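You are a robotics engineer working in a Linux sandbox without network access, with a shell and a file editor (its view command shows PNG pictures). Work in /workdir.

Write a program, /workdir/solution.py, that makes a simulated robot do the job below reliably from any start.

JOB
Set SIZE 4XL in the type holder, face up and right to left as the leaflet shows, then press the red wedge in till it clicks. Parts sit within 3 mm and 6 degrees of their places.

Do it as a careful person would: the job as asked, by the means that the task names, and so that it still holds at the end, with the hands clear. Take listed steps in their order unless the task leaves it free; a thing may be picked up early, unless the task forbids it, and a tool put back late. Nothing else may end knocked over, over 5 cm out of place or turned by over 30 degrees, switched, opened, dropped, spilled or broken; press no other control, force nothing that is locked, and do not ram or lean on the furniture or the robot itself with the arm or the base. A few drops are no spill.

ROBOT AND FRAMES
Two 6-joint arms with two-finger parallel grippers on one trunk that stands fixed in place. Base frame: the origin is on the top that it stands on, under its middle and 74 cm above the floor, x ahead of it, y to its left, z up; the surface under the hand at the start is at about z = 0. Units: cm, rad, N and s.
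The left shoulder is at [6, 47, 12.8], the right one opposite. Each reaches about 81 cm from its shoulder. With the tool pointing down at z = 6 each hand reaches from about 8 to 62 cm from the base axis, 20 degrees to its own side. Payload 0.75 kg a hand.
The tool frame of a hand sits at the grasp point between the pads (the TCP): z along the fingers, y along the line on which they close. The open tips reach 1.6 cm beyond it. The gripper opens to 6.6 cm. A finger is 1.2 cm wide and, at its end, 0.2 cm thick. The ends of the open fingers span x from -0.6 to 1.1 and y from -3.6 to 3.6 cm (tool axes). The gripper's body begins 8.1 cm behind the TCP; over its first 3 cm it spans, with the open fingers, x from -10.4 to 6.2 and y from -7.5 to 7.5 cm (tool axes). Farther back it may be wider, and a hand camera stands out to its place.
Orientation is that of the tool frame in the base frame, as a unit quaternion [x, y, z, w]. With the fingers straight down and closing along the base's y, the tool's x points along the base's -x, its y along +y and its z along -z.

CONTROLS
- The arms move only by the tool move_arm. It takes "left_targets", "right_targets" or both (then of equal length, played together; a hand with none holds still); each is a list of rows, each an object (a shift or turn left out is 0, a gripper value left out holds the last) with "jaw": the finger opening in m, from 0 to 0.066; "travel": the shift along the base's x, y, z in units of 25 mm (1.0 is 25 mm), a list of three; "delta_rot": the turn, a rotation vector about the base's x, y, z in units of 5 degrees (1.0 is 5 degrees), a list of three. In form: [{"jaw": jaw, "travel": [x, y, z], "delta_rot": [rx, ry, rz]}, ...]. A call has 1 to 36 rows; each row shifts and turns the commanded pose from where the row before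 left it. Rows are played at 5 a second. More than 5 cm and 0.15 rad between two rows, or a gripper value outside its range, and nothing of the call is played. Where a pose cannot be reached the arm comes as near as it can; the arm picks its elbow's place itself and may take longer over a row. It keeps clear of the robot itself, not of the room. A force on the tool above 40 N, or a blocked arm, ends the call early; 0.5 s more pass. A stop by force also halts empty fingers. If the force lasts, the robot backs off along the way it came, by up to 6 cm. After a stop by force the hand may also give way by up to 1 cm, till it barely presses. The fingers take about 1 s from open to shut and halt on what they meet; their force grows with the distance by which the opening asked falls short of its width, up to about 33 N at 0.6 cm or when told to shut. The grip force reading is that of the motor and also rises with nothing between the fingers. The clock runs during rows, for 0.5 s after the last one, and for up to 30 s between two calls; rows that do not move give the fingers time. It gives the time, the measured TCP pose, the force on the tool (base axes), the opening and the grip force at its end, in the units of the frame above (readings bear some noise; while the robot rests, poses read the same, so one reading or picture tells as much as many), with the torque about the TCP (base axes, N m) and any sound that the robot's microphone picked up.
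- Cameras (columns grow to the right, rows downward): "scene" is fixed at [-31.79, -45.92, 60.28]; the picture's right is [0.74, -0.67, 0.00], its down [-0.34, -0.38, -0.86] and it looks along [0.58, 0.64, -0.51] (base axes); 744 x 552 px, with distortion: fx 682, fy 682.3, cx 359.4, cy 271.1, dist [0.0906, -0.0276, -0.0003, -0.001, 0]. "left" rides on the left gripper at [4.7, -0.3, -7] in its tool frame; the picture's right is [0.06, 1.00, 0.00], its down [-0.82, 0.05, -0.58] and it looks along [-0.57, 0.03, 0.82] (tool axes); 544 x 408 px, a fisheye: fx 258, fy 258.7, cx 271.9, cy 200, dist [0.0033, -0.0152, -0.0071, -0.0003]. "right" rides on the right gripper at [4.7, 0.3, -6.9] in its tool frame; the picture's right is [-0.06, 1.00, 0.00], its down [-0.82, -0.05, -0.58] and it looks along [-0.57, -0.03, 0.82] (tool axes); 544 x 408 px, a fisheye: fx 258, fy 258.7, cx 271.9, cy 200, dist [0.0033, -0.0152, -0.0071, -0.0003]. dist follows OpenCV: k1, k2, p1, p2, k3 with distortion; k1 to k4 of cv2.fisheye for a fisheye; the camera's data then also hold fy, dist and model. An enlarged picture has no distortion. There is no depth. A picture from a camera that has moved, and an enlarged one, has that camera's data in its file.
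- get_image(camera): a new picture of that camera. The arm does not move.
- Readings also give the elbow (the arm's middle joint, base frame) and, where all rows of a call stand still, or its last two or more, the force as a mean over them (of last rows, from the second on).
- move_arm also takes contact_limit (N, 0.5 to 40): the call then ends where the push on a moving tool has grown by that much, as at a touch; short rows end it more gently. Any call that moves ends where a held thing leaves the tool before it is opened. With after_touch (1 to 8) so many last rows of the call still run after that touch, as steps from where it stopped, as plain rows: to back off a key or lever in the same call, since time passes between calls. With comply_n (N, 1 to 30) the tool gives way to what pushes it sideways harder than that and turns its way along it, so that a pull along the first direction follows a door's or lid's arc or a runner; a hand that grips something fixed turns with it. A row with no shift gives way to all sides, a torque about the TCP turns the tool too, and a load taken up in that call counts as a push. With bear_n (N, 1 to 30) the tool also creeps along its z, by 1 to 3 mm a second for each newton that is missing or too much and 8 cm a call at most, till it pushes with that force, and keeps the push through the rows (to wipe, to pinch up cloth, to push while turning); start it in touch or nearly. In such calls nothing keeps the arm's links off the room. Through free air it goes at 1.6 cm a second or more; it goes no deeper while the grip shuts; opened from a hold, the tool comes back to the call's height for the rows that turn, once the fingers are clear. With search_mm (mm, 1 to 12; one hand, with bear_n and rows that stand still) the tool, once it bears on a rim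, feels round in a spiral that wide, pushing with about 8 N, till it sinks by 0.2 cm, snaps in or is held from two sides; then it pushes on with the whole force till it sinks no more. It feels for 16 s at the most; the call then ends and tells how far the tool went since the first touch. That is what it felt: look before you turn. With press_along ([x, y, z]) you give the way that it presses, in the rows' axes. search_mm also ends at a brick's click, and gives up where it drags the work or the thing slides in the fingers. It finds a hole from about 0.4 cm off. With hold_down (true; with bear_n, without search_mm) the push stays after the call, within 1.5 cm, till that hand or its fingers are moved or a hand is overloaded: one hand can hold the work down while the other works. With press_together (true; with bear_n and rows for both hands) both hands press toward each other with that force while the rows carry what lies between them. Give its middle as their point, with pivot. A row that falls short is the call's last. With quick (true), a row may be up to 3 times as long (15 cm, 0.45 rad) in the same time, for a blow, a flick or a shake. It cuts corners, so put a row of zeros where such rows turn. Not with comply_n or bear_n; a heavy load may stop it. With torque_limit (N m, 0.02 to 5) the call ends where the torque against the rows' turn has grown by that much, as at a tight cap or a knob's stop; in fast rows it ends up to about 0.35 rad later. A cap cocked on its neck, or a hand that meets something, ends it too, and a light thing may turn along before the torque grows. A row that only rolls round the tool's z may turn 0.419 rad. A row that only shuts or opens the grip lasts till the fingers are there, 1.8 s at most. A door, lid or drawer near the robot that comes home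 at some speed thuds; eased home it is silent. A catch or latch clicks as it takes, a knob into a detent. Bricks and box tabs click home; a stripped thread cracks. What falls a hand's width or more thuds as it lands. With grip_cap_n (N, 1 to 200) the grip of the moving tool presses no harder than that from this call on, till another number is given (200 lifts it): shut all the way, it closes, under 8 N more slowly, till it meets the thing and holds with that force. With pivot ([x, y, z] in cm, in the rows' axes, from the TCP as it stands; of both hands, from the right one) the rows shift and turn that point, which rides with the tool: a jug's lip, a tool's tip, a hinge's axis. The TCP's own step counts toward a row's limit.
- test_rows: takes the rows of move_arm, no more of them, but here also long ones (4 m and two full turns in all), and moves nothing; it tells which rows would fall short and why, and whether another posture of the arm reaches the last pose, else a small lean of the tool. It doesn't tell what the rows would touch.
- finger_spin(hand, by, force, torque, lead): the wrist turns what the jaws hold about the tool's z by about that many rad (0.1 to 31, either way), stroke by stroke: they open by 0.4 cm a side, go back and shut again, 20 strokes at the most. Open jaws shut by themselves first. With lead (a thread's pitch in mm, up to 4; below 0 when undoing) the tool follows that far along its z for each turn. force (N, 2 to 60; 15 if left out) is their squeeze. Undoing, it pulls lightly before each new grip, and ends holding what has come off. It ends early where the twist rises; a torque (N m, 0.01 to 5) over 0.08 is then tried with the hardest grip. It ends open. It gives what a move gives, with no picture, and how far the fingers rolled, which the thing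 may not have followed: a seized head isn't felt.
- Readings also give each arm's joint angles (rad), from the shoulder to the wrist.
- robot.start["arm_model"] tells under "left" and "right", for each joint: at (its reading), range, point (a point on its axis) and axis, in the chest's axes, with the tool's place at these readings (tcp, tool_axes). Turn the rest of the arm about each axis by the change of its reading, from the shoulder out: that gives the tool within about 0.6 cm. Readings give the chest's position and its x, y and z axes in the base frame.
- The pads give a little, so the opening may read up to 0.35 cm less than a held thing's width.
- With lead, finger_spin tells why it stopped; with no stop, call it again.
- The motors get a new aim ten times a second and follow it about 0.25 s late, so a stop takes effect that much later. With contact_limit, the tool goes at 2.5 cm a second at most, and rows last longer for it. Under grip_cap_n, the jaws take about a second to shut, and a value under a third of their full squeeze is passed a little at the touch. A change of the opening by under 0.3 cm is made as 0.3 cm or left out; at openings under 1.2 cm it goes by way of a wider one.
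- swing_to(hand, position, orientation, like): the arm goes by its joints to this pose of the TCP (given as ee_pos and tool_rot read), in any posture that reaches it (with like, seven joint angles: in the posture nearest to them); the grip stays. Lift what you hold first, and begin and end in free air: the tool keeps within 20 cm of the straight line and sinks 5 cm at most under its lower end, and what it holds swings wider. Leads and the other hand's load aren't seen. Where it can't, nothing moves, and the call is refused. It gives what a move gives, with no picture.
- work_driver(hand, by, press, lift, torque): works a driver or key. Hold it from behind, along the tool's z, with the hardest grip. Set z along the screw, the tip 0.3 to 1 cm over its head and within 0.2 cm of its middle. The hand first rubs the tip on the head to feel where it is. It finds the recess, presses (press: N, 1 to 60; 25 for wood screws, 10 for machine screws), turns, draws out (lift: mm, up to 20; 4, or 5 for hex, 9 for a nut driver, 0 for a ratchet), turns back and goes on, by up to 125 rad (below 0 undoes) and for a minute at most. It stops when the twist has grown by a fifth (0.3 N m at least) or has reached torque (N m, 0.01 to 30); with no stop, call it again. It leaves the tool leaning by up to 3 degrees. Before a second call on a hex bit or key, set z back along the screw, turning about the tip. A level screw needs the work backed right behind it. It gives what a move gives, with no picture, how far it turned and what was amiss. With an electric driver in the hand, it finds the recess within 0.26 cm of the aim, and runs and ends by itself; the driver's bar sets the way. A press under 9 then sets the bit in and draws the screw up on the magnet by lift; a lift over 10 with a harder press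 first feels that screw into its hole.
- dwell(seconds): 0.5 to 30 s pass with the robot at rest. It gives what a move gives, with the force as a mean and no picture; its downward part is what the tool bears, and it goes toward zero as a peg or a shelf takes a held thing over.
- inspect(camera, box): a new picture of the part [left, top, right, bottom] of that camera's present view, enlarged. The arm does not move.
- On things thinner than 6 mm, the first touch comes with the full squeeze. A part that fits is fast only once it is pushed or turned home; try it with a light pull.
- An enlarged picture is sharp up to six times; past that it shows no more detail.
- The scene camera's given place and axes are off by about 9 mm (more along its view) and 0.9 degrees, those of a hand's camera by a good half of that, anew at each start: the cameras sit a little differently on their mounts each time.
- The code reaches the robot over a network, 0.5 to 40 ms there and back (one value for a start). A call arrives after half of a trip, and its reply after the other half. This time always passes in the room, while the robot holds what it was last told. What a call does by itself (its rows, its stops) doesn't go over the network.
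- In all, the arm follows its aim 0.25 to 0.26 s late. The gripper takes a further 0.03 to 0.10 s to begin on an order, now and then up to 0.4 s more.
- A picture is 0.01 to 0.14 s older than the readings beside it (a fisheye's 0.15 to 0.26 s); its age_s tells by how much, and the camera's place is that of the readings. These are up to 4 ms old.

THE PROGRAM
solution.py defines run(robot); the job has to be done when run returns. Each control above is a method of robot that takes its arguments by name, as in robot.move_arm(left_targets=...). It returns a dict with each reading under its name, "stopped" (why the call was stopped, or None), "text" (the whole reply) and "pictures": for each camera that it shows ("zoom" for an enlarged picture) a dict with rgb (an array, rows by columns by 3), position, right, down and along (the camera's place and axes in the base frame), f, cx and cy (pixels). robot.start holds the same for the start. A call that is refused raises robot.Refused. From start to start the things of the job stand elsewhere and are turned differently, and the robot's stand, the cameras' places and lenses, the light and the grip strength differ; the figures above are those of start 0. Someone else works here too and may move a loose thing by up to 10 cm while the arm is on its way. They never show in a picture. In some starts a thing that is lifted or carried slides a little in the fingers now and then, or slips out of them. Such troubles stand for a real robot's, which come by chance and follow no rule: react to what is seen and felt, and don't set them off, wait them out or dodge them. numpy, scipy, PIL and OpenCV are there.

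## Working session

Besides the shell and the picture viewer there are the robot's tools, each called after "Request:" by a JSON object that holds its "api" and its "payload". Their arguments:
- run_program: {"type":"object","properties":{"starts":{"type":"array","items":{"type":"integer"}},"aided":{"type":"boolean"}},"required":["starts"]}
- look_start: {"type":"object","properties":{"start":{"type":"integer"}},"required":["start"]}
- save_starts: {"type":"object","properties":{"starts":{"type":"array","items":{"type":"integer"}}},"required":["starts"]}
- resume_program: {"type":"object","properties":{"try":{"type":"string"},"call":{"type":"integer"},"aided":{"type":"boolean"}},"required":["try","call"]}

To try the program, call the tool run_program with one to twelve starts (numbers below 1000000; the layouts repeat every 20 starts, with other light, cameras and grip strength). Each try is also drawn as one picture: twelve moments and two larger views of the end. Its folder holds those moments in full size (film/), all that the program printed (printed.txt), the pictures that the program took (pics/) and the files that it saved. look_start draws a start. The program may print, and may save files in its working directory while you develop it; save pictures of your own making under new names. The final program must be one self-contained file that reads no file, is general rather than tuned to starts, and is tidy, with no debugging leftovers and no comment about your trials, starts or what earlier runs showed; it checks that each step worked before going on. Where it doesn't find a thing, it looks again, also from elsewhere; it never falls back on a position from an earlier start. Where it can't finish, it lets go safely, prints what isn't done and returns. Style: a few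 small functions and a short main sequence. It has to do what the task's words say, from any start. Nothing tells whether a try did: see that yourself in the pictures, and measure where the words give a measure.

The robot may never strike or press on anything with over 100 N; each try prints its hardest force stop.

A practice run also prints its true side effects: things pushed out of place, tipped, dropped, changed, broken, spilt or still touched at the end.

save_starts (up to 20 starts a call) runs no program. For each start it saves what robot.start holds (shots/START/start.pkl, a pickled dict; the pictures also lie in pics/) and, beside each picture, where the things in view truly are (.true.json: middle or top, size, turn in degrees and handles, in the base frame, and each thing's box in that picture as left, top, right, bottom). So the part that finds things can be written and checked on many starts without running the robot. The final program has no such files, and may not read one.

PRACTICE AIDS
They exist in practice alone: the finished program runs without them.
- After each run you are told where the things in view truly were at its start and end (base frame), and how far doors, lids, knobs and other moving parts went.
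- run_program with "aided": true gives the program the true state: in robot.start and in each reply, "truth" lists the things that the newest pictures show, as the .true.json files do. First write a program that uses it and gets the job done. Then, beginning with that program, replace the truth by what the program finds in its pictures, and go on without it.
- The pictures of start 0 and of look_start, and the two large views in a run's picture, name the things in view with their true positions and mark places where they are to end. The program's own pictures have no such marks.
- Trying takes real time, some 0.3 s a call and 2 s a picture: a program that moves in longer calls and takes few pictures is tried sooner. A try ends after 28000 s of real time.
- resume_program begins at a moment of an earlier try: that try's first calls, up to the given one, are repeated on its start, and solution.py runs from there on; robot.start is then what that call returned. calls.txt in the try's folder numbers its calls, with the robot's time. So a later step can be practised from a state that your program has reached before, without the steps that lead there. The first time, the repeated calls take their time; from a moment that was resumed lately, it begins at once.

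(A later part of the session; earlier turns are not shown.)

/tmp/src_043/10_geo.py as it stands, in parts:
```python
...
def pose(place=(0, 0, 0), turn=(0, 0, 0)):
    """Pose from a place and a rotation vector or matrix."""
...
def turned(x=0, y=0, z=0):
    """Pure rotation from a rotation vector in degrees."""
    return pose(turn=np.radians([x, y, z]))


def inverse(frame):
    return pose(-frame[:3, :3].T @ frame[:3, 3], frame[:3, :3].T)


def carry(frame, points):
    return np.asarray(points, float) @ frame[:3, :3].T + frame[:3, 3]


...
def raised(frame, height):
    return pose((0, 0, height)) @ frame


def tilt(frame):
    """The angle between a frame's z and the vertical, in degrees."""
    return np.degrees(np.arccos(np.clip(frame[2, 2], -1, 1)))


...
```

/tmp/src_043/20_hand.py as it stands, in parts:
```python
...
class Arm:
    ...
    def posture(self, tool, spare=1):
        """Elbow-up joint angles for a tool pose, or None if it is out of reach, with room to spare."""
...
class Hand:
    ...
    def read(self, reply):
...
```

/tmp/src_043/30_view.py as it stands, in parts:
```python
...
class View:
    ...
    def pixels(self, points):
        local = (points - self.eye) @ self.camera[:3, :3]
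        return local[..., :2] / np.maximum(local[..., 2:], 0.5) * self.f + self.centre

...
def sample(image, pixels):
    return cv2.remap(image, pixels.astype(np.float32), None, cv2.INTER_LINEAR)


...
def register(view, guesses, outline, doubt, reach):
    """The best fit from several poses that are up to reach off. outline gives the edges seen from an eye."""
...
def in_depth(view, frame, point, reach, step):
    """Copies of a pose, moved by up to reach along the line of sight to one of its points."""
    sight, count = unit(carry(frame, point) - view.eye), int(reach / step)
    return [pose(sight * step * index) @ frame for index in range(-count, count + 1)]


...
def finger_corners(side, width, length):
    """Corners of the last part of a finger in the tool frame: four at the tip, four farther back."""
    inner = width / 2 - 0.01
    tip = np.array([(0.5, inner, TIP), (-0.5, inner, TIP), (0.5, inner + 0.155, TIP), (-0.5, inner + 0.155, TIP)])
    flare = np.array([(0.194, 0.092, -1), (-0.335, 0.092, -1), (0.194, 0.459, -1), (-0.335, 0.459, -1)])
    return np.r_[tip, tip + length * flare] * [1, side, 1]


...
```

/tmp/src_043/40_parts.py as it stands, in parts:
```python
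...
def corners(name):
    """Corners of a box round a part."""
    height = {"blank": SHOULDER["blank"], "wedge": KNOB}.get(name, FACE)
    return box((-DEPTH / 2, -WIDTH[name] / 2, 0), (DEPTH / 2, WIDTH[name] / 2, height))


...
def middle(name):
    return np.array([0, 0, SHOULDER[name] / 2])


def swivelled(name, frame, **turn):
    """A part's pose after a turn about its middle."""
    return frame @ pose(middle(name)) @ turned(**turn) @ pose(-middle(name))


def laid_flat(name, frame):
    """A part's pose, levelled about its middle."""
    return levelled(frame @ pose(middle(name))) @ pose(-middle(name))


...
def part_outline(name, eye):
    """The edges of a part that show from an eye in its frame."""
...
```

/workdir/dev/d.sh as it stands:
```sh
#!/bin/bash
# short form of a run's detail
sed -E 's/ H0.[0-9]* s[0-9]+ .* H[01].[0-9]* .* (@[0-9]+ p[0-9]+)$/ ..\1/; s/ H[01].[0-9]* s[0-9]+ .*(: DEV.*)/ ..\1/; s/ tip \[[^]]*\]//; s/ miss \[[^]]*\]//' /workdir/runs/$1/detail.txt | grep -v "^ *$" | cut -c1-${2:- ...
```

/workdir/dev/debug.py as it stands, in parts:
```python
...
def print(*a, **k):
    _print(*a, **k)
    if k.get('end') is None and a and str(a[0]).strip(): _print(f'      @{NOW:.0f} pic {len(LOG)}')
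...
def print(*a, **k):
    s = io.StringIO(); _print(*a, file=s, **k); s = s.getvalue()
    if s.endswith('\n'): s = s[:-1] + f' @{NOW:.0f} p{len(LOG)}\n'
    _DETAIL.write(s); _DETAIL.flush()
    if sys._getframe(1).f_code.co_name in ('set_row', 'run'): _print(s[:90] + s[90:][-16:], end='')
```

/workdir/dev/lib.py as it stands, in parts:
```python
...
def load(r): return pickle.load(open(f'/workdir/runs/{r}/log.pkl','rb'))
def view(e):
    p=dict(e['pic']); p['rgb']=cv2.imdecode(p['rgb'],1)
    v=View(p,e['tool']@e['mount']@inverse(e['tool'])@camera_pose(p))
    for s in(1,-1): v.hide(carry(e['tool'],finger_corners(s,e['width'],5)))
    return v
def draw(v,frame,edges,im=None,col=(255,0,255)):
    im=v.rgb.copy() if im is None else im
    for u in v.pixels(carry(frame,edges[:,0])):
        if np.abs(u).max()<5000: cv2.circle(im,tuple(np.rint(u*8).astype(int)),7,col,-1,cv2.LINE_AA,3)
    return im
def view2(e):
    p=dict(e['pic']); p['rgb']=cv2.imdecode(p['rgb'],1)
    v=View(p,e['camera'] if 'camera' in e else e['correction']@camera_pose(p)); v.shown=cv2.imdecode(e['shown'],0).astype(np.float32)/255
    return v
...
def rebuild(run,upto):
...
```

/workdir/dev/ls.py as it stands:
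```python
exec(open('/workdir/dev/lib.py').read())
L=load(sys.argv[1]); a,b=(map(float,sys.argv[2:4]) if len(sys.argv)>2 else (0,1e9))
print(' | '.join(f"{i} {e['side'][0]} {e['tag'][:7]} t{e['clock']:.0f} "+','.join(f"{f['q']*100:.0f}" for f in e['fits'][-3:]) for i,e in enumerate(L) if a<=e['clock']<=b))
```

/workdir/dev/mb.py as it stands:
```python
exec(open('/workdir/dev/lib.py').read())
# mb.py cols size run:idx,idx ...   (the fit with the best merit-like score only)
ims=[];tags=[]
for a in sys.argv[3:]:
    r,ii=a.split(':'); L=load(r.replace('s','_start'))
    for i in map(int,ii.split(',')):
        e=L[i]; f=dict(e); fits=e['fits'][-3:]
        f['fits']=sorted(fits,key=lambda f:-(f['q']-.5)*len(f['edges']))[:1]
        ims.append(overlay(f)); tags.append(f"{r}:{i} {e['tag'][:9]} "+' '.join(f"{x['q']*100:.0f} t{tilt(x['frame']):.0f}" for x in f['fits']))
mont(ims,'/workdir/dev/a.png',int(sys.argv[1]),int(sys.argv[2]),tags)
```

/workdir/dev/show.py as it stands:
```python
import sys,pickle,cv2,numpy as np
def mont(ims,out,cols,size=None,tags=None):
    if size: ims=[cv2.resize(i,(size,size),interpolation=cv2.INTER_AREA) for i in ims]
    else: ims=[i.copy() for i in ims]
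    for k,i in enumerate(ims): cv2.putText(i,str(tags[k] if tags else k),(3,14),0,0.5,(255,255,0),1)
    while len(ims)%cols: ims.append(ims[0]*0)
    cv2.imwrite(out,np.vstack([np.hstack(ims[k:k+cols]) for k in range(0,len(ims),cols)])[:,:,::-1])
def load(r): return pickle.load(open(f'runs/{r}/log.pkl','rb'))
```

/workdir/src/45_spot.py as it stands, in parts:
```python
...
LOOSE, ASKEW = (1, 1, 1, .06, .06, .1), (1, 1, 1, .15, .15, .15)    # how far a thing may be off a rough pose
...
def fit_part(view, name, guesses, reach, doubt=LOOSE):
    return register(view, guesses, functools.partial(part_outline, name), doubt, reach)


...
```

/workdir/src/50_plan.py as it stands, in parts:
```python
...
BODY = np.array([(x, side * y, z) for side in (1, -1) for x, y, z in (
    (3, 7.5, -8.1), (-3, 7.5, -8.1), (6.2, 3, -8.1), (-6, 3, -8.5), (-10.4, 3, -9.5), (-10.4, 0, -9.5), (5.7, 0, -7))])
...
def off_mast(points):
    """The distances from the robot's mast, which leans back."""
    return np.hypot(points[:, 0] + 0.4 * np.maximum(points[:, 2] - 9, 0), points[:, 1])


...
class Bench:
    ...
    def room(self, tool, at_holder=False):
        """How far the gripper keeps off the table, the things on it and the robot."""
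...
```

View /workdir/dev/a.png

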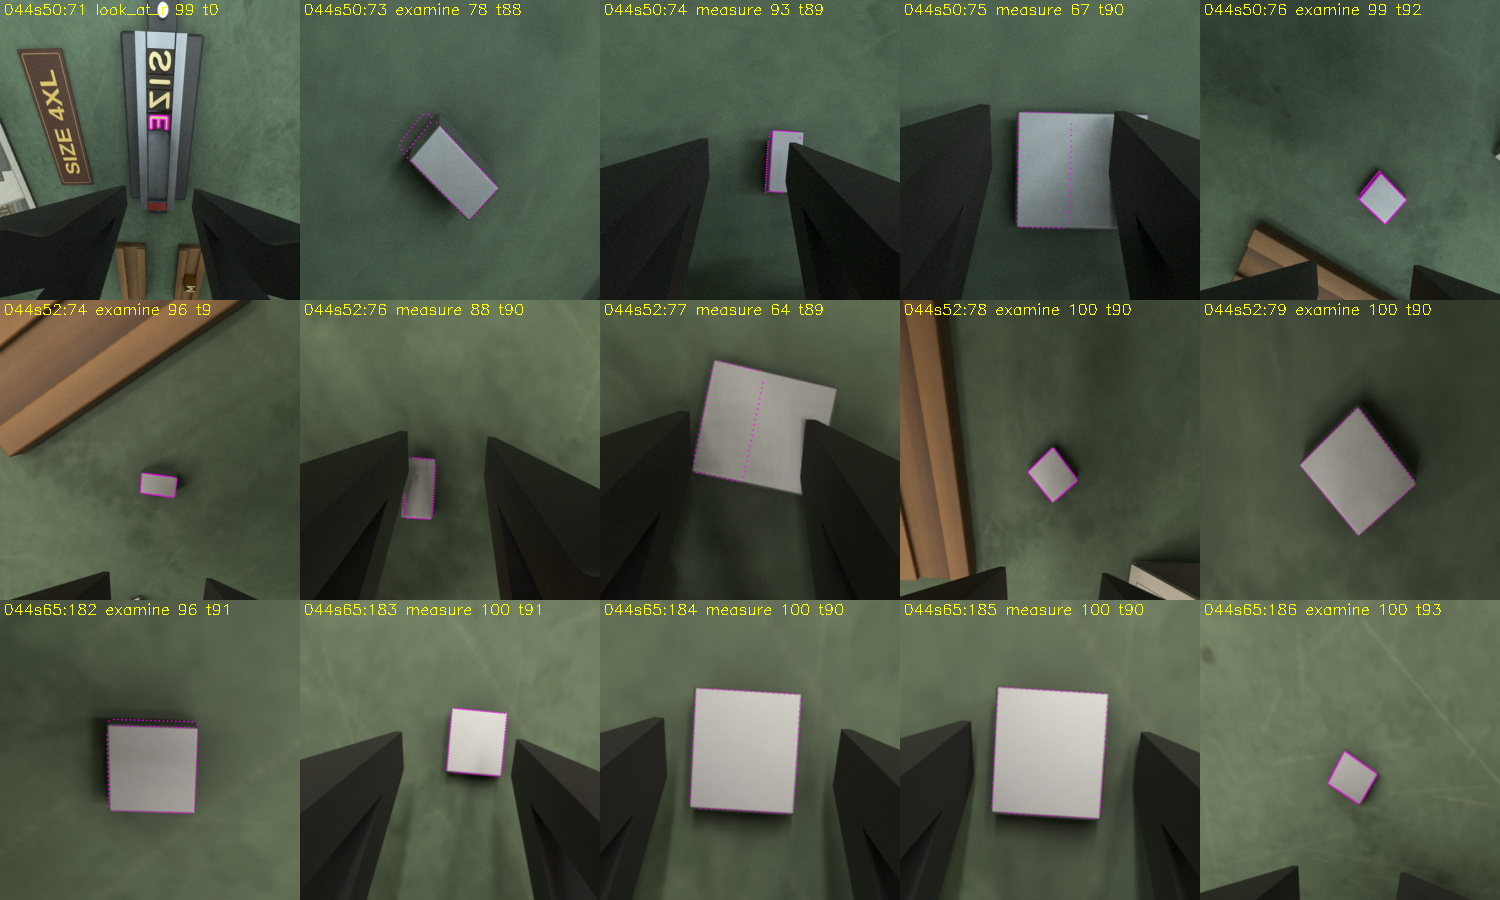

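```bash
cd /workdir; export OMP_NUM_THREADS=1; grep -n "blank" runs/044_start65/detail.txt | cut -c1-200 | sed -n 1,9p; awk '$2>1074 && $2<1083' runs/044_start65/calls.txt; cat > /tmp/t1.py <<'E'
exec(open('/workdir/dev/lib.py').read())
b,L=rebuild('044_start65',185)
for i in (181,183,184,185,186):
    e=L[i]; f=max(e['fits'][-2:],key=lambda f:f['q']); F=f['frame']; h=b.hands[e['side']=='left']
    tips=np.concatenate([carry(e['tool'],finger_corners(s,e['width'],1)[:4]) for s in (1,-1)])
    print(i,e['side'][0],'low %.2f'%carry(F,corners('blank'))[:,2].min(),'tips %.2f'%tips[:,2].min(),'body %.2f'%carry(e['tool'],BODY)[:,2].min(),'tcp',e['tool'][:3,3].round(1),'tz',e['tool'][:3,2].round(2),'tx',e['tool'][:3,0].round(1),'room %.1f'%b.room(e['tool']), carry(e['tool'],BODY[4]))
E
python /tmp/t1.py
```

```text
34:blank left steps 2.0 tip [-0.   -0.24  0.98] z [-0.   -1.    0.01] cam 0.0blank: DEV DROP at [30. 18. 15.] @1011 p173
36:blank left steps 2.0 tip [ 0.15 -0.2   1.02] z [ 0.01 -1.   -0.  ] cam 0.0 put down @1059 p181
37: miss [ 0.13 -0.01 -0.23]blank: stopped in row 1 (left hand): the force on the tool passed its limit at 62 N (the readings are from after the stop); the commanded pose is now the measured one @1080
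39:blank left steps 1.1111111111111112 tip [-0.01  0.29  0.96] z [-0.   -0.89 -0.46] cam 0.0 put down @1136 p194
41:blank left steps 0 tip [-0.    0.19  1.19] z [ 0.   -0.17 -0.99] cam 1.0 H0.87 s76 s85 [-0.06  0.06 -0.37] down [-0.05  0.74 -0.19] slid [ 0.01  0.06 -0.19] down [-0.    0.03 -0.18] H0.97 S96 -0.07
679 1075.2 s move_arm
680 1075.3 s inspect
681 1077.5 s move_arm
682 1077.6 s inspect
683 1079.2 s move_arm
684 1079.3 s inspect
685 1080.1 s move_arm
686 1081.0 s move_arm
687 1082.0 s move_arm
688 1082.9 s move_arm
181 l low -0.51 tips 11.26 body 19.90 tcp [26.8 33.7 12.9] tz [ 0. -0. -1.] tx [ 1. -0.  0.] room 9.8 [16.38 30.74 22.33]
183 l low -0.79 tips 3.06 body 7.66 tcp [27.8 35.1  4.7] tz [ 0.   -0.5  -0.86] tx [ 0.  -0.9  0.5] room 4.0 [24.45 48.72  7.75]
184 l low -0.80 tips 0.87 body 5.48 tcp [27.2 34.4  2.5] tz [ 0.   -0.5  -0.86] tx [-0.  -0.9  0.5] room 2.4 [24.25 48.15  5.48]
185 l low -0.73 tips -0.23 body 4.29 tcp [27.3 34.2  1.4] tz [ 0.   -0.51 -0.86] tx [-0.  -0.9  0.5] room 1.3 [24.33 48.    4.29]
186 l low -0.63 tips 11.43 body 20.02 tcp [28.8 34.9 13. ] tz [ 0. -0. -1.] tx [-0.9 -0.5 -0. ] room 10.9 [36.29 42.64 22.57]
```

```bash
cd /workdir; export OMP_NUM_THREADS=1; cat > /tmp/t6.py <<'E'
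exec(open('/workdir/dev/lib.py').read())
import os
D=[]
for d in sorted(glob.glob('/workdir/runs/03[189]*_start*')+glob.glob('/workdir/runs/04[34]*')):
    run=os.path.basename(d); L=load(run)
    for i,e in enumerate(L[:400]):
        if len(e['row'])==4 and e['tag']=='examine' and L[i-1]['tag']=='examine' and L[i-1]['clock']==e['clock'] and len(e['fits'])==2:
            f=e['fits'][0]['guess']
            if abs(f[2,1])<.5: D.append((run[1:].replace('_start','s')+':%d'%i,dict(e,fits=[]),f,[round(x['q']*100) for x in e['fits']]))
pickle.dump(D,open('/tmp/B.pkl','wb')); print(len(D))
E
python /tmp/t6.py; cat > /tmp/t7.py <<'E'
exec(open('/workdir/dev/lib.py').read())
for tag,e,f,q in pickle.load(open('/tmp/B.pkl','rb')):
    v=view2(e); was=tilt(f)>45
    if was: f=swivelled('blank',f,y=90)
    if tilt(f)>135: f=swivelled('blank',f,y=180)
    out=[]
    for g in (f,swivelled('blank',f,y=90)):
        g=laid_flat('blank',g)
        m=fit_part(v,'blank',in_depth(v,g,middle('blank'),2.4,.3),.3,(1,1,1,.03,.03,.03))
        out+=['%3d %5.1f z%.1f'%(m.share*100,m.merit,carry(m.frame,corners('blank'))[:,2].min())]
    print('%-10s'%tag,'L' if was else ' ',q,' | '.join(out))
E
python /tmp/t7.py
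```

```text
67
31s10:67     [85, 71]  78  25.1 z-0.7 |  67  16.3 z-2.8
31s11:73     [97, 68]  93  30.7 z-0.7 |  76  19.6 z-0.7
31s2:69      [95, 69]  98  32.8 z-0.8 |  82  23.3 z-0.9
31s4:66      [91, 93]  38 -12.7 z2.8 |  41  -9.8 z1.5
31s4:68      [88, 77]  83  30.5 z-0.8 |  76  26.0 z-0.7
31s4:72      [71, 62]  70  15.8 z-0.9 |  71  18.0 z-0.7
31s7:78      [96, 96]  78  25.3 z0.5 |  72  20.7 z1.8
31s7:85      [98, 98]  44  -5.4 z1.7 |  47  -3.0 z0.2
31s7:91      [99, 99]  40  -8.2 z1.5 |  45  -4.0 z-1.9
31s7:93      [99, 99]  70  21.3 z-2.3 |  65  16.4 z-0.7
31s7:96      [97, 86]  80  27.0 z0.5 |  90  37.5 z0.4
31s9:69      [91, 84]  90  31.5 z-0.4 |  71  17.7 z-0.0
31s9:73      [92, 82]  87  28.5 z-0.4 |  83  27.6 z-0.6
38s20:73     [95, 95]  77  26.8 z-1.9 |  88  40.1 z0.8
38s20:80     [98, 98]  33 -14.5 z1.2 |  35 -14.2 z1.4
38s20:82     [95, 96]  36 -13.7 z-2.1 |  35 -15.7 z-2.4
38s20:85     [58, 63]  93  39.3 z-1.3 |  71  20.2 z-0.9
38s20:92     [95, 74]  75  22.5 z-0.6 |  66  15.7 z-2.3
38s25:91     [100, 79]  99  33.5 z-0.8 |  68  13.3 z-0.4
38s28:105    [79, 64]  73  21.7 z-0.6 |  60  10.5 z-0.9
38s32:68     [91, 83]  95  35.6 z-0.6 |  84  28.6 z-0.5
38s35:92     [98, 93]   0 -13.6 z1.7 |   0 -14.0 z1.8
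38s35:94     [77, 74]  86  29.5 z-0.7 |  60   8.8 z-1.0
38s36:71     [94, 79]  96  36.5 z-0.9 |  82  27.0 z-0.8
39s41:162    [92, 72]  64  11.1 z-0.8 |  77  22.7 z-2.1
39s41:168    [95, 76]  94  34.2 z-0.7 |  80  25.2 z-0.4
39s41:173    [84, 67]  83  26.3 z-0.7 |  65  13.4 z-0.4
39s42:107    [94, 80]  87  34.8 z-0.7 |  79  28.9 z-2.3
39s43:82     [98, 98]  53   2.8 z-1.2 |  52   2.7 z1.3
39s43:84     [100, 92]  95  30.4 z0.7 |  95  31.2 z0.9
39s44:90     [93, 95]  61   7.6 z-1.3 |  55   3.2 z-0.9
39s44:92     [83, 84]  85  27.5 z-0.8 |  75  20.9 z-0.6
39s44:101    [88, 74]  88  25.1 z-0.6 |  80  21.0 z-0.8
43s45:209    [99, 99]   0 -10.4 z1.4 |   0 -11.0 z1.5
43s45:233    [91, 62]  90  28.6 z-0.5 |  75  18.7 z-0.6
43s46:99     [82, 68]  84  26.9 z-0.8 |  65  13.2 z-0.6
43s47:76   L [91, 91]  73  18.2 z0.5 |  76  24.9 z-1.3
43s47:84     [86, 73]  99  33.0 z-1.2 |  74  17.0 z-0.9
43s48:113    [82, 66]  80  24.1 z-0.7 |  64  12.5 z-1.0
43s49:125    [80, 77]  80  28.1 z-0.9 |  78  27.5 z-0.8
43s49:129    [81, 65]  81  24.9 z-0.6 |  64  12.5 z-0.3
43s49:134    [71, 79]  89  31.6 z-0.6 |  82  27.3 z-0.5
43s49:143    [96, 82]  97  31.5 z-0.6 |  76  18.5 z0.1
43s61:68     [85, 76]  88  26.0 z-0.6 |  74  17.3 z0.0
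44s50:73     [75, 78]  80  27.1 z-0.7 |  71  20.0 z-2.8
44s50:101    [87, 70]  95  30.3 z-0.8 |  80  21.4 z-0.8
44s51:77     [100, 81]  99  33.1 z-1.1 |  74  16.9 z-0.9
44s51:83     [73, 69]  80  23.8 z-0.5 |  65  12.8 z-0.2
44s52:70     [91, 81]  93  33.7 z-0.6 |  78  23.7 z-0.5
44s52:75     [83, 83]  79  23.0 z-0.6 |  69  15.9 z-0.5
44s52:95     [87, 72]  93  29.0 z-0.6 |  70  14.1 z0.2
44s53:218    [93, 93]  45  -5.5 z0.2 |  48  -1.4 z0.1
44s53:220    [100, 82]  80  22.9 z-0.2 |  71  17.5 z-2.3
44s53:232    [95, 95]  33 -13.8 z0.2 |  26 -19.8 z-0.2
44s53:272    [96, 96]  45  -3.2 z-1.5 |  40  -9.3 z0.1
44s53:275    [95, 95]  20 -27.7 z0.1 |  29 -19.8 z-0.5
44s53:280    [91, 92]  49  -0.4 z3.3 |  43  -4.3 z2.6
44s53:283    [94, 94]  29 -18.4 z-1.3 |  21 -26.6 z-1.8
44s53:323    [93, 93]  34 -13.0 z1.5 |  34 -12.5 z-0.2
44s53:326    [95, 95]  19 -24.0 z1.2 |  30 -16.0 z0.2
44s53:331    [92, 92]  43  -4.6 z2.6 |  39  -7.1 z2.7
44s53:334    [96, 96]  41  -6.7 z-1.1 |  31 -16.0 z1.4
44s53:376    [94, 94]  33 -14.8 z-1.9 |  23 -24.5 z-1.6
44s53:379    [93, 93]  24 -23.6 z-0.5 |  34 -14.4 z-0.5
44s53:387    [94, 94]  42  -5.8 z0.5 |  41  -6.5 z0.3
44s65:195    [91, 54]  92  29.7 z-0.4 |  76  19.4 z-0.2
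44s81:223    [90, 73]  91  37.5 z-0.8 |  77  26.5 z-0.6
```

```bash
cd /workdir; export OMP_NUM_THREADS=1; python dev/ls.py 044_start81 228 480; python dev/mb.py 6 260 044s81:46,48,49,51,52,55,56,57,59,60,62,69; dev/d.sh 044_start81 100 | sed -n 2,30p | cut -c1-70
```

```text
46 r examine t246 76,98,95 | 47 r examine t246  | 48 r measure t257 51,58,56 | 49 r examine t268 67,89,93 | 50 r examine t268  | 51 r measure t275 50,55,56 | 52 r examine t286 69,68,92 | 53 r examine t286  | 54 r measure t298 74,85 | 55 r measure t316 56,58,61 | 56 r measure t334 65,65,82 | 57 r examine t358 75,92,94 | 58 r examine t358  | 59 r measure t374 74,98 | 60 r examine t392 75,97,93 | 61 r examine t392  | 62 r measure t396 94 | 63 r measure t413 92 | 64 r measure t418 95 | 65 r measure t428 86 | 66 r measure t431 69,88 | 67 r measure t433 69,76,72 | 68 r measure t436 79,79,78 | 69 r examine t446 66,68,96 | 70 r examine t446  | 71 r measure t459 84,84,79 | 72 r examine t477 74,92,96 | 73 r examine t477 
S right steps 0 z [-0.   -0.01 -1.  ] cam 1.0 ..@187 p37
I left steps 0 z [ 0.   -0.34 -0.94] cam 1.0 H0.87 s83I: DEV DROP at [
I: it is not where it was @257 p49
I: it is not where it was @275 p52
I: stopped in row 8 (right hand): the force on the tool passed its lim
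I: stopped in row 7 (right hand): the force on the tool passed its lim
I: the fingers could not be brought over it @436 p69
I: stopped in row 8 (right hand): the force on the tool passed its lim
I: it is not where it was @498 p77
I: stopped in row 7 (right hand): the force on the tool passed its lim
I: stopped in row 3 (right hand): the force on the tool passed its lim
I: stopped in row 8 (right hand): the force on the tool passed its lim
I: the fingers did not close on it as they should @624 p95
I right steps 1.1111111111111112 z [ 0.    0.85 -0.52] cam -1.0 put do
I right steps 1.1111111111111112 z [ 0.    0.86 -0.51] cam -1.0 put do
I: stopped in row 8 (right hand): the force on the tool passed its lim
I: the fingers did not get down to it @826 p127
I right steps 2.0 z [ 0.51  0.86 -0.  ] cam -1.0 put down @888 p137
I right steps 1.0 z [ 0.    0.79 -0.62] cam -1.0 put down @954 p145
I right steps 0 z [ 0.    0.01 -1.  ] cam -1.0 ..@1025 p158
I right steps 0 z [ 0.   -0.01 -1.  ] cam -1.0 put down @1078 p167
S right steps 0 z [-0.01 -0.01 -1.  ] cam 1.0 ..@1146 p182
I right steps 0 z [ 0.  0. -1.] cam -1.0 ..@1203 p194
Z right steps 0 z [ 0.  0. -1.] cam -1.0 ..@1265 p208
E left steps 0 z [ 0.   -0.17 -0.98] cam 1.0 ..@1326 p222
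blank left steps 0 z [ 0.   -0.16 -0.99] cam 1.0 ..@1382 p234
4 right steps 0 z [-0. -0. -1.] cam 1.0 ..@1448 p246
X left steps 0 z [ 0.  0. -1.] cam 1.0 ..@1520 p258
L right steps 0 z [-0.   -0.18 -0.98] cam 1.0 ..@1585 p270
```

View /workdir/dev/a.png

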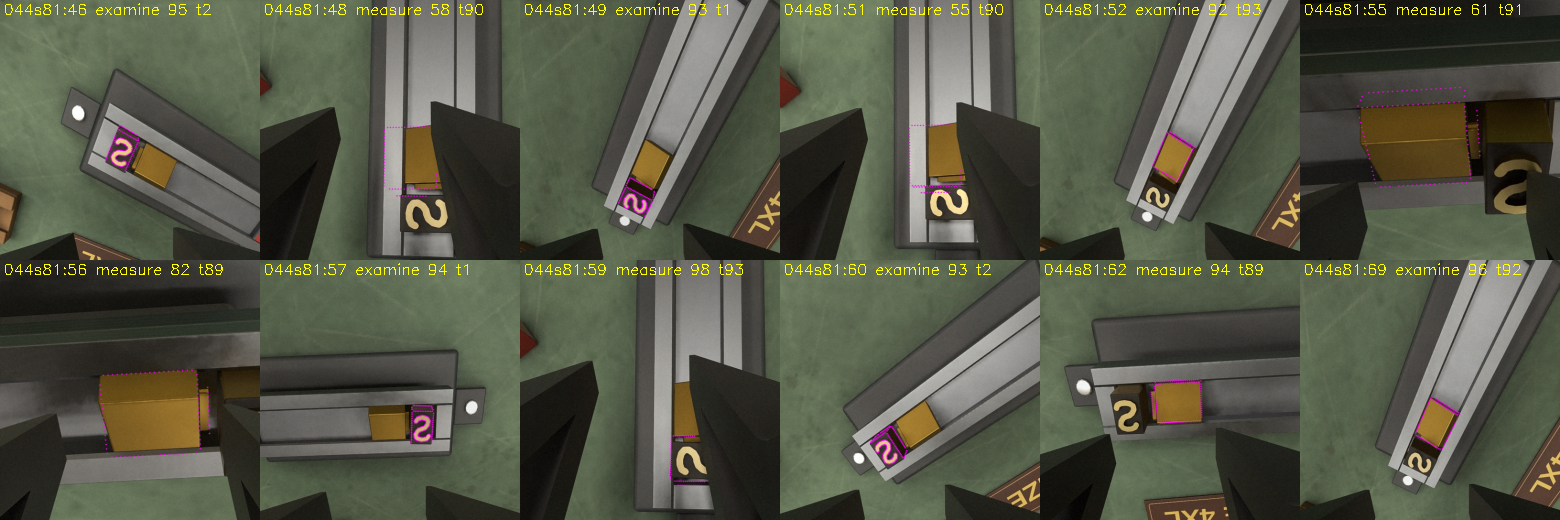

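```bash
cd /workdir; export OMP_NUM_THREADS=1; cat > /tmp/t8.py <<'E'
exec(open('/workdir/dev/lib.py').read())
import os,re
for d in sorted(glob.glob('/workdir/runs/03[1289]*_start*')+glob.glob('/workdir/runs/04[34]*')):
    run=os.path.basename(d); txt=open(d+'/detail.txt').read()
    ms=list(re.finditer(r'(\w+): stopped in row (\d+) \((\w+) hand\): the held thing left.*?@(\d+) p(?:ic )?(\d+)',txt,re.S))
    if not ms: continue
    L=load(run); out=[]
    for m in ms:
        i=int(m[5]); e=L[i-1]; k=i-1
        while k>0 and not (L[k]['held'] is None and L[k]['tag']=='measure'): k-=1
        f=max(L[k]['fits'],key=lambda f:f['q'])
        out.append(f"{m[1]} row{m[2]} after {e['tag'][:9]} +{int(m[4])-L[k]['clock']:.0f}s t{tilt(f['frame']):.0f} q{f['q']*100:.0f} p{i}")
    print(run,' | '.join(out))
E
python /tmp/t8.py
```

```text
032_start19 0wedge row5 after measure_h +5s t0 q94 p130 | wedge row6 after measure +4s t91 q73 p144
038_start20 0blank row26 after survey +15s t91 q73 p91
038_start25 0X row5 after measure_h +6s t0 q92 p122 | X row5 after measure +3s t93 q76 p216
038_start35 0S row5 after measure_h +5s t0 q82 p24
038_start36 04 row5 after measure_h +6s t0 q79 p88 | 04 row5 after measure_h +21s t91 q81 p109
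039_start44 L row6 after measure +4s t1 q85 p202
043_start46 4 row6 after measure +5s t0 q80 p118 | 0L row4 after measure_h +6s t87 q89 p197
044_start51 X row6 after measure +3s t91 q90 p136
044_start53 I row6 after measure +4s t91 q93 p84 | 0I row5 after measure_h +4s t90 q88 p93 | 0Z row5 after measure_h +5s t0 q86 p140 | 0Z row4 after survey +19s t91 q92 p148 | E row6 after measure +4s t0 q85 p181 | 0E row8 after survey +9s t89 q88 p188
```

```bash
cd /workdir; export OMP_NUM_THREADS=1; python dev/ls.py 044_start53 252 575 | sed 's/examine/ex/g; s/measure/m/g'; python dev/mb.py 6 260 044s53:52,59,61,62,64,73,75,78,83,86,95,106; dev/d.sh 044_start53 100 | sed -n 4,20p | cut -c1-70
```

```text
51 l ex t259 88,76,89 | 52 l ex t259  | 53 l m t266 93 | 54 l m t272 64,77,76 | 55 l m t274 81,80,85 | 56 l m t278 86 | 57 l survey t283  | 58 l m t289 78 | 59 l ex t304 95,87,95 | 60 l ex t304  | 61 l m t315 18,21,19 | 62 l ex t325 100,89,100 | 63 l ex t325  | 64 l m t331 35,34,36 | 65 l ex t341 100,91,100 | 66 l ex t341  | 67 l m t354 93 | 68 l m t356 92 | 69 l m t358 94 | 70 l m t361 90 | 71 l survey t363  | 72 l m t366 96 | 73 l ex t382 96,83,96 | 74 l ex t382  | 75 l m t395 1,3,2 | 76 l ex t406 100,85,100 | 77 l ex t406  | 78 l m t412 29,28,30 | 79 l ex t422 100,90,100 | 80 l ex t422  | 81 l m t434 91 | 82 l m t437 90 | 83 l m t438 80,93 | 84 l ex t450 92,79,89 | 85 l ex t450  | 86 l m t463 4,4,8 | 87 l ex t474 100,85,100 | 88 l ex t474  | 89 l m t480 94 | 90 l m t484 90 | 91 l m t486 88 | 92 l m t489 100 | 93 l ex t497 95,83,95 | 94 l ex t497  | 95 l m t504 0,2,3 | 96 l ex t515 100,90,100 | 97 l ex t515  | 98 l m t521 91 | 99 l m t526 93 | 100 l m t527 88 | 101 l m t530 98 | 102 l survey t534  | 103 l m t542 87 | 104 l ex t558 100,87,100 | 105 l ex t558  | 106 l m t572 37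,38,38
S right steps 0 z [-0.   -0.01 -1.  ] cam -1.0 ..@221 p45
I left steps 0 z [-0.  0. -1.] cam -1.0I: DEV DROP at [29. 12. 12.] @2
I left steps 2.0 z [1.   0.   0.01] cam 0.0 put down @303 p59
I: it is not where it was @315 p62
I: it is not where it was @331 p65
I left steps 2.0 z [ 1.    0.06 -0.  ] cam -1.0 put down @379 p73
I: it is not where it was @395 p76
I: it is not where it was @412 p79
I: stopped in row 6 (left hand): the held thing left the tool; the com
I: it is not where it was @463 p87
I left steps 2.0 z [-1.   -0.07  0.  ] cam -1.0I: stopped in row 5 (le
I: it is not where it was @504 p96
I left steps 2.0 z [1.   0.07 0.  ] cam 1.0 put down @556 p104
I: it is not where it was @572 p107
I left steps 1.1111111111111112 z [-0.86 -0.   -0.51] cam -0.0 put dow
I left steps 0 z [-0. -0. -1.] cam -1.0 ..@682 p127
Z: DEV DROP at [ 11. -17.   5.] @723 p133
```

View /workdir/dev/a.png

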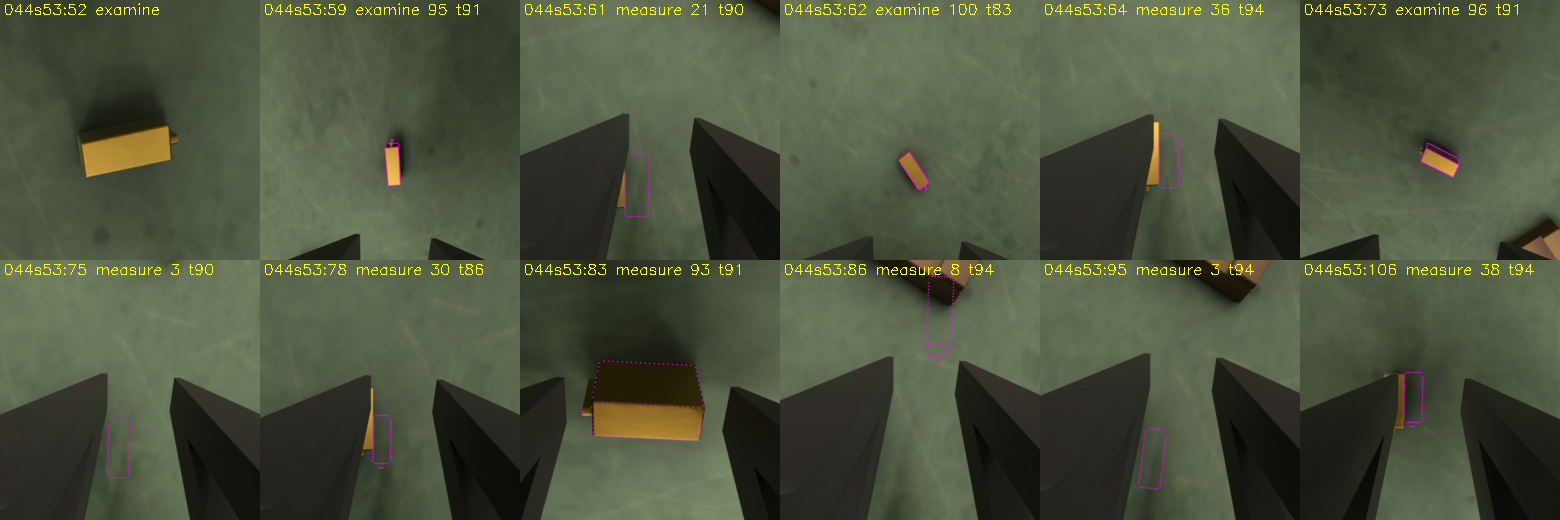

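```bash
cd /workdir; export OMP_NUM_THREADS=1; cat > /tmp/t1.py <<'E'
exec(open('/workdir/dev/lib.py').read())
import re,os
for d in sorted(glob.glob('/workdir/runs/0[34]*_start*')):
    if not os.path.exists(d+'/detail.txt'): continue
    run=os.path.basename(d)
    for m in re.finditer(r"go any lower here @(\d+) p(\d+)",open(d+'/detail.txt').read()):
        i=int(m[2])-1; b,L=rebuild(run,i); e=L[i]; h=b.hands[e['side']=='left']; t=raised(e['tool'],-6)
        print(run,i,e['side'],e['tag'],'tcp',t[:3,3].round(1),'tz',t[:3,2].round(2),'tx',t[:3,0].round(1),'room %.1f'%b.room(t),'q',h.arm.posture(t,0),'wrist',carry(t,(0,0,-19)).round())
        print('    body',carry(t,BODY)[np.argsort(off_mast(carry(t,BODY)))[:2]].round(1).tolist())
E
python /tmp/t1.py; cat > /tmp/t7.py <<'E'
exec(open('/workdir/dev/lib.py').read())
res=[]
for tag,e,f,q in pickle.load(open('/tmp/B.pkl','rb')):
    if abs(q[0]-q[1])<3 and q[0]>90: continue
    v=view2(e)
    if tilt(f)>45: f=swivelled('blank',f,y=90)
    if tilt(f)>135: f=swivelled('blank',f,y=180)
    out=[]
    for reach,doubt in ((1.2,LOOSE),(2.1,LOOSE),(2.1,(1,1,1,.03,.03,.03))):
        m=[fit_part(v,'blank',in_depth(v,laid_flat('blank',g),middle('blank'),reach,.3),.3,doubt) for g in (f,swivelled('blank',f,y=90))]
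        out.append(m[0].merit-m[1].merit)
    res.append(out)
res=np.array(res)
for c in res.T: print(np.sort(c)[:9].round(1),np.median(c).round(1))
E
python /tmp/t7.py
```

```text
030_start8 58 right measure_held tcp [16.6 -2.   2.1] tz [ 0.77 -0.14 -0.62] tx [-0.6  0.1 -0.8] room -4.7 q [ 1.67  0.69  1.51 -0.87  1.38  2.23] wrist [ 2.  1. 14.]
    body [[6.0, -3.0, 2.2], [7.1, 2.9, 2.3]]
043_start46 213 right measure_held tcp [13.4 19.   2.7] tz [ 0.51  0.61 -0.6 ] tx [-0.4 -0.5 -0.8] room 0.7 q [ 1.62  0.87  1.14 -1.07  0.67  1.48] wrist [ 4.  7. 14.]
    body [[9.1, 9.3, 2.7], [4.5, 13.2, 2.7]]
044_start65 60 right measure_held tcp [12.4 20.7  2.7] tz [ 0.51  0.58 -0.64] tx [-0.4 -0.5 -0.8] room 1.5 q [ 1.64  0.95  0.96 -0.91  0.76  1.32] wrist [ 3. 10. 15.]
    body [[8.0, 11.1, 3.0], [6.5, 13.9, 2.7]]
044_start65 62 right measure_held tcp [14.3 16.9  8.5] tz [ 0.69  0.37 -0.63] tx [-0.5 -0.3 -0.8] room 2.8 q [ 1.67  0.91  0.85 -0.91  1.15  1.46] wrist [ 1. 10. 20.]
    body [[6.7, 9.4, 8.7], [10.6, 6.4, 11.3]]
[-11.5  -7.7  -4.8  -3.5  -2.   -0.9   0.1   0.2   2.3] 8.2
[-11.6 -11.5  -3.9  -2.   -0.9   0.1   0.2   2.3   3. ] 8.0
[-11.6 -10.5  -2.2  -0.9   0.2   0.6   0.9   4.1   4.3] 9.3
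```

```bash
cd /workdir; export OMP_NUM_THREADS=1; cat > /tmp/t7.py <<'E'
exec(open('/workdir/dev/lib.py').read())
ims=[];tags=[]
for tag,e,f,q in pickle.load(open('/tmp/B.pkl','rb')):
    if tag not in('31s7:96','39s41:162','31s4:72','39s43:84'): continue
    v=view2(e)
    if tilt(f)>45: f=swivelled('blank',f,y=90)
    for g in (f,swivelled('blank',f,y=90)):
        m=fit_part(v,'blank',in_depth(v,laid_flat('blank',g),middle('blank'),2.1,.3),.3,(1,1,1,.03,.03,.03))
        im=draw(v,m.frame,part_outline('blank',carry(inverse(m.frame),v.eye))); c=v.pixels(carry(f,middle('blank'))).astype(int)
        ims.append(cv2.getRectSubPix(im,(360,360),tuple(map(float,c)))); tags.append(tag+' %.0f t%.0f'%(m.merit,tilt(m.frame)))
mont(ims,'/workdir/dev/a.png',4,300,tags)
E
python /tmp/t7.py
```

```text
(no output)
```

View /workdir/dev/a.png

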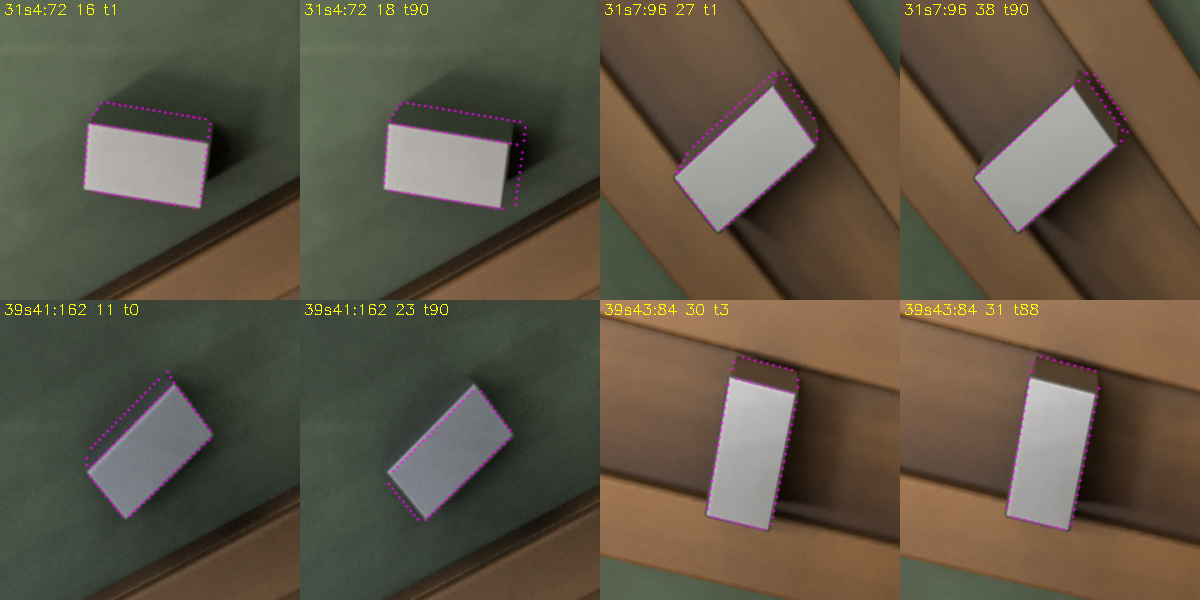

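```bash
cd /workdir; export OMP_NUM_THREADS=1; cat > /tmp/t7.py <<'E'
exec(open('/workdir/dev/lib.py').read())
def top_fit(view,name,part,doubt):
    edges=part_outline(name,carry(inverse(part),view.eye)); h=carry(part,edges[:,0])[:,2]; edges=edges[h>h.max()-.1]
    return register(view,in_depth(view,part,carry(inverse(part),carry(part,edges[:,0]).mean(0)),2.1,.3),lambda eye:edges,doubt,.3)
res=[]
for tag,e,f,q in pickle.load(open('/tmp/B.pkl','rb')):
    if abs(q[0]-q[1])<3 and q[0]>90: continue
    v=view2(e)
    if tilt(f)>45: f=swivelled('blank',f,y=90)
    if tilt(f)>135: f=swivelled('blank',f,y=180)
    out=[]
    for doubt in ((1,1,1,.03,.03,.1),(1,1,1,.01,.01,.1),(1,1,1,.003,.003,.1)):
        m=[top_fit(v,'blank',laid_flat('blank',g),doubt) for g in (f,swivelled('blank',f,y=90))]
        out+=[100*(m[0].share-m[1].share)]
    res.append(out+[100*m[0].share])
    if min(out)<5: print(tag,np.round(out),m[0].share)
res=np.array(res)
for c in res.T: print(np.sort(c)[:9].round(0),np.median(c).round(0))
E
python /tmp/t7.py
```

```text
31s4:72 [-2. -2. -2.] 0.8301886792452831
31s9:69 [3. 3. 3.] 0.8679245283018868
31s9:73 [-6. -6. -6.] 0.7735849056603774
38s28:105 [ 4. -8. -1.] 0.8333333333333334
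38s32:68 [14.  0.  0.] 0.8490566037735849
38s35:92 [0. 0. 0.] 0.0
39s44:92 [ 8. -2. -2.] 0.8333333333333334
43s61:68 [-2. -4. -4.] 0.7777777777777778
44s50:101 [5. 5. 7.] 0.9629629629629629
44s52:70 [19.  4.  4.] 0.8490566037735849
[-6. -2. -2.  0.  3.  4.  5.  5.  6.] 13.0
[-8. -6. -4. -2. -2.  0.  0.  3.  4.] 11.0
[-6. -4. -2. -2. -1.  0.  0.  3.  4.] 11.0
[ 0. 77. 78. 83. 83. 83. 83. 85. 85.] 98.0
```

```bash
cd /workdir; export OMP_NUM_THREADS=1; cat > /tmp/t7.py <<'E'
exec(open('/workdir/dev/lib.py').read())
def extent(view,plane,half,other):
    along,aside=np.meshgrid(np.arange(-150,151)/100*half,np.linspace(-.6,.6,15)*other)
    profile=sample(view.logs,view.pixels(carry(plane,np.dstack([along,aside,0*along])))).mean(axis=(0,2))
    steps=np.gradient(profile)
    return (np.argmin(steps[215:])+215-np.argmax(steps[:85]))/100*half
res=[]
for tag,e,f,q in pickle.load(open('/tmp/B.pkl','rb')):
    if abs(q[0]-q[1])<3 and q[0]>90 or tag=='38s35:92': continue
    v=view2(e)
    if tilt(f)>45: f=swivelled('blank',f,y=90)
    if tilt(f)>135: f=swivelled('blank',f,y=180)
    f=fit_part(v,'blank',[f],.1).frame
    top=laid_flat('blank',f)@pose((0,0,2.04))
    a,b=extent(v,top,.9,.47),extent(v,top@turned(z=90),.47,.9)
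    res.append((round(a/b,2),tag))
print(*sorted(res))
E
python /tmp/t7.py | sed "s/np.float64//g; s/[(')]//g"
```

```text
1.57, 44s81:223 1.84, 38s25:91 1.86, 39s41:162 1.86, 43s61:68 1.87, 39s43:84 1.91, 39s41:173 1.92, 39s44:101 1.92, 43s49:143 1.93, 39s41:168 1.93, 39s42:107 1.93, 43s49:129 1.93, 44s53:220 1.94, 31s10:67 1.94, 38s20:92 1.94, 44s50:73 1.94, 44s51:83 1.94, 44s65:195 1.95, 31s11:73 1.95, 31s2:69 1.95, 31s7:96 1.95, 38s20:85 1.95, 43s45:233 1.95, 43s46:99 1.95, 43s47:84 1.95, 44s51:77 1.95, 44s52:75 1.95, 44s52:95 1.96, 31s4:72 1.96, 38s35:94 1.96, 39s44:92 1.96, 43s48:113 1.96, 44s50:101 1.96, 44s52:70 1.97, 31s4:68 1.97, 31s9:73 1.97, 38s32:68 1.97, 38s36:71 1.98, 43s49:134 1.99, 31s9:69 1.99, 38s28:105 2.0, 43s49:125
```

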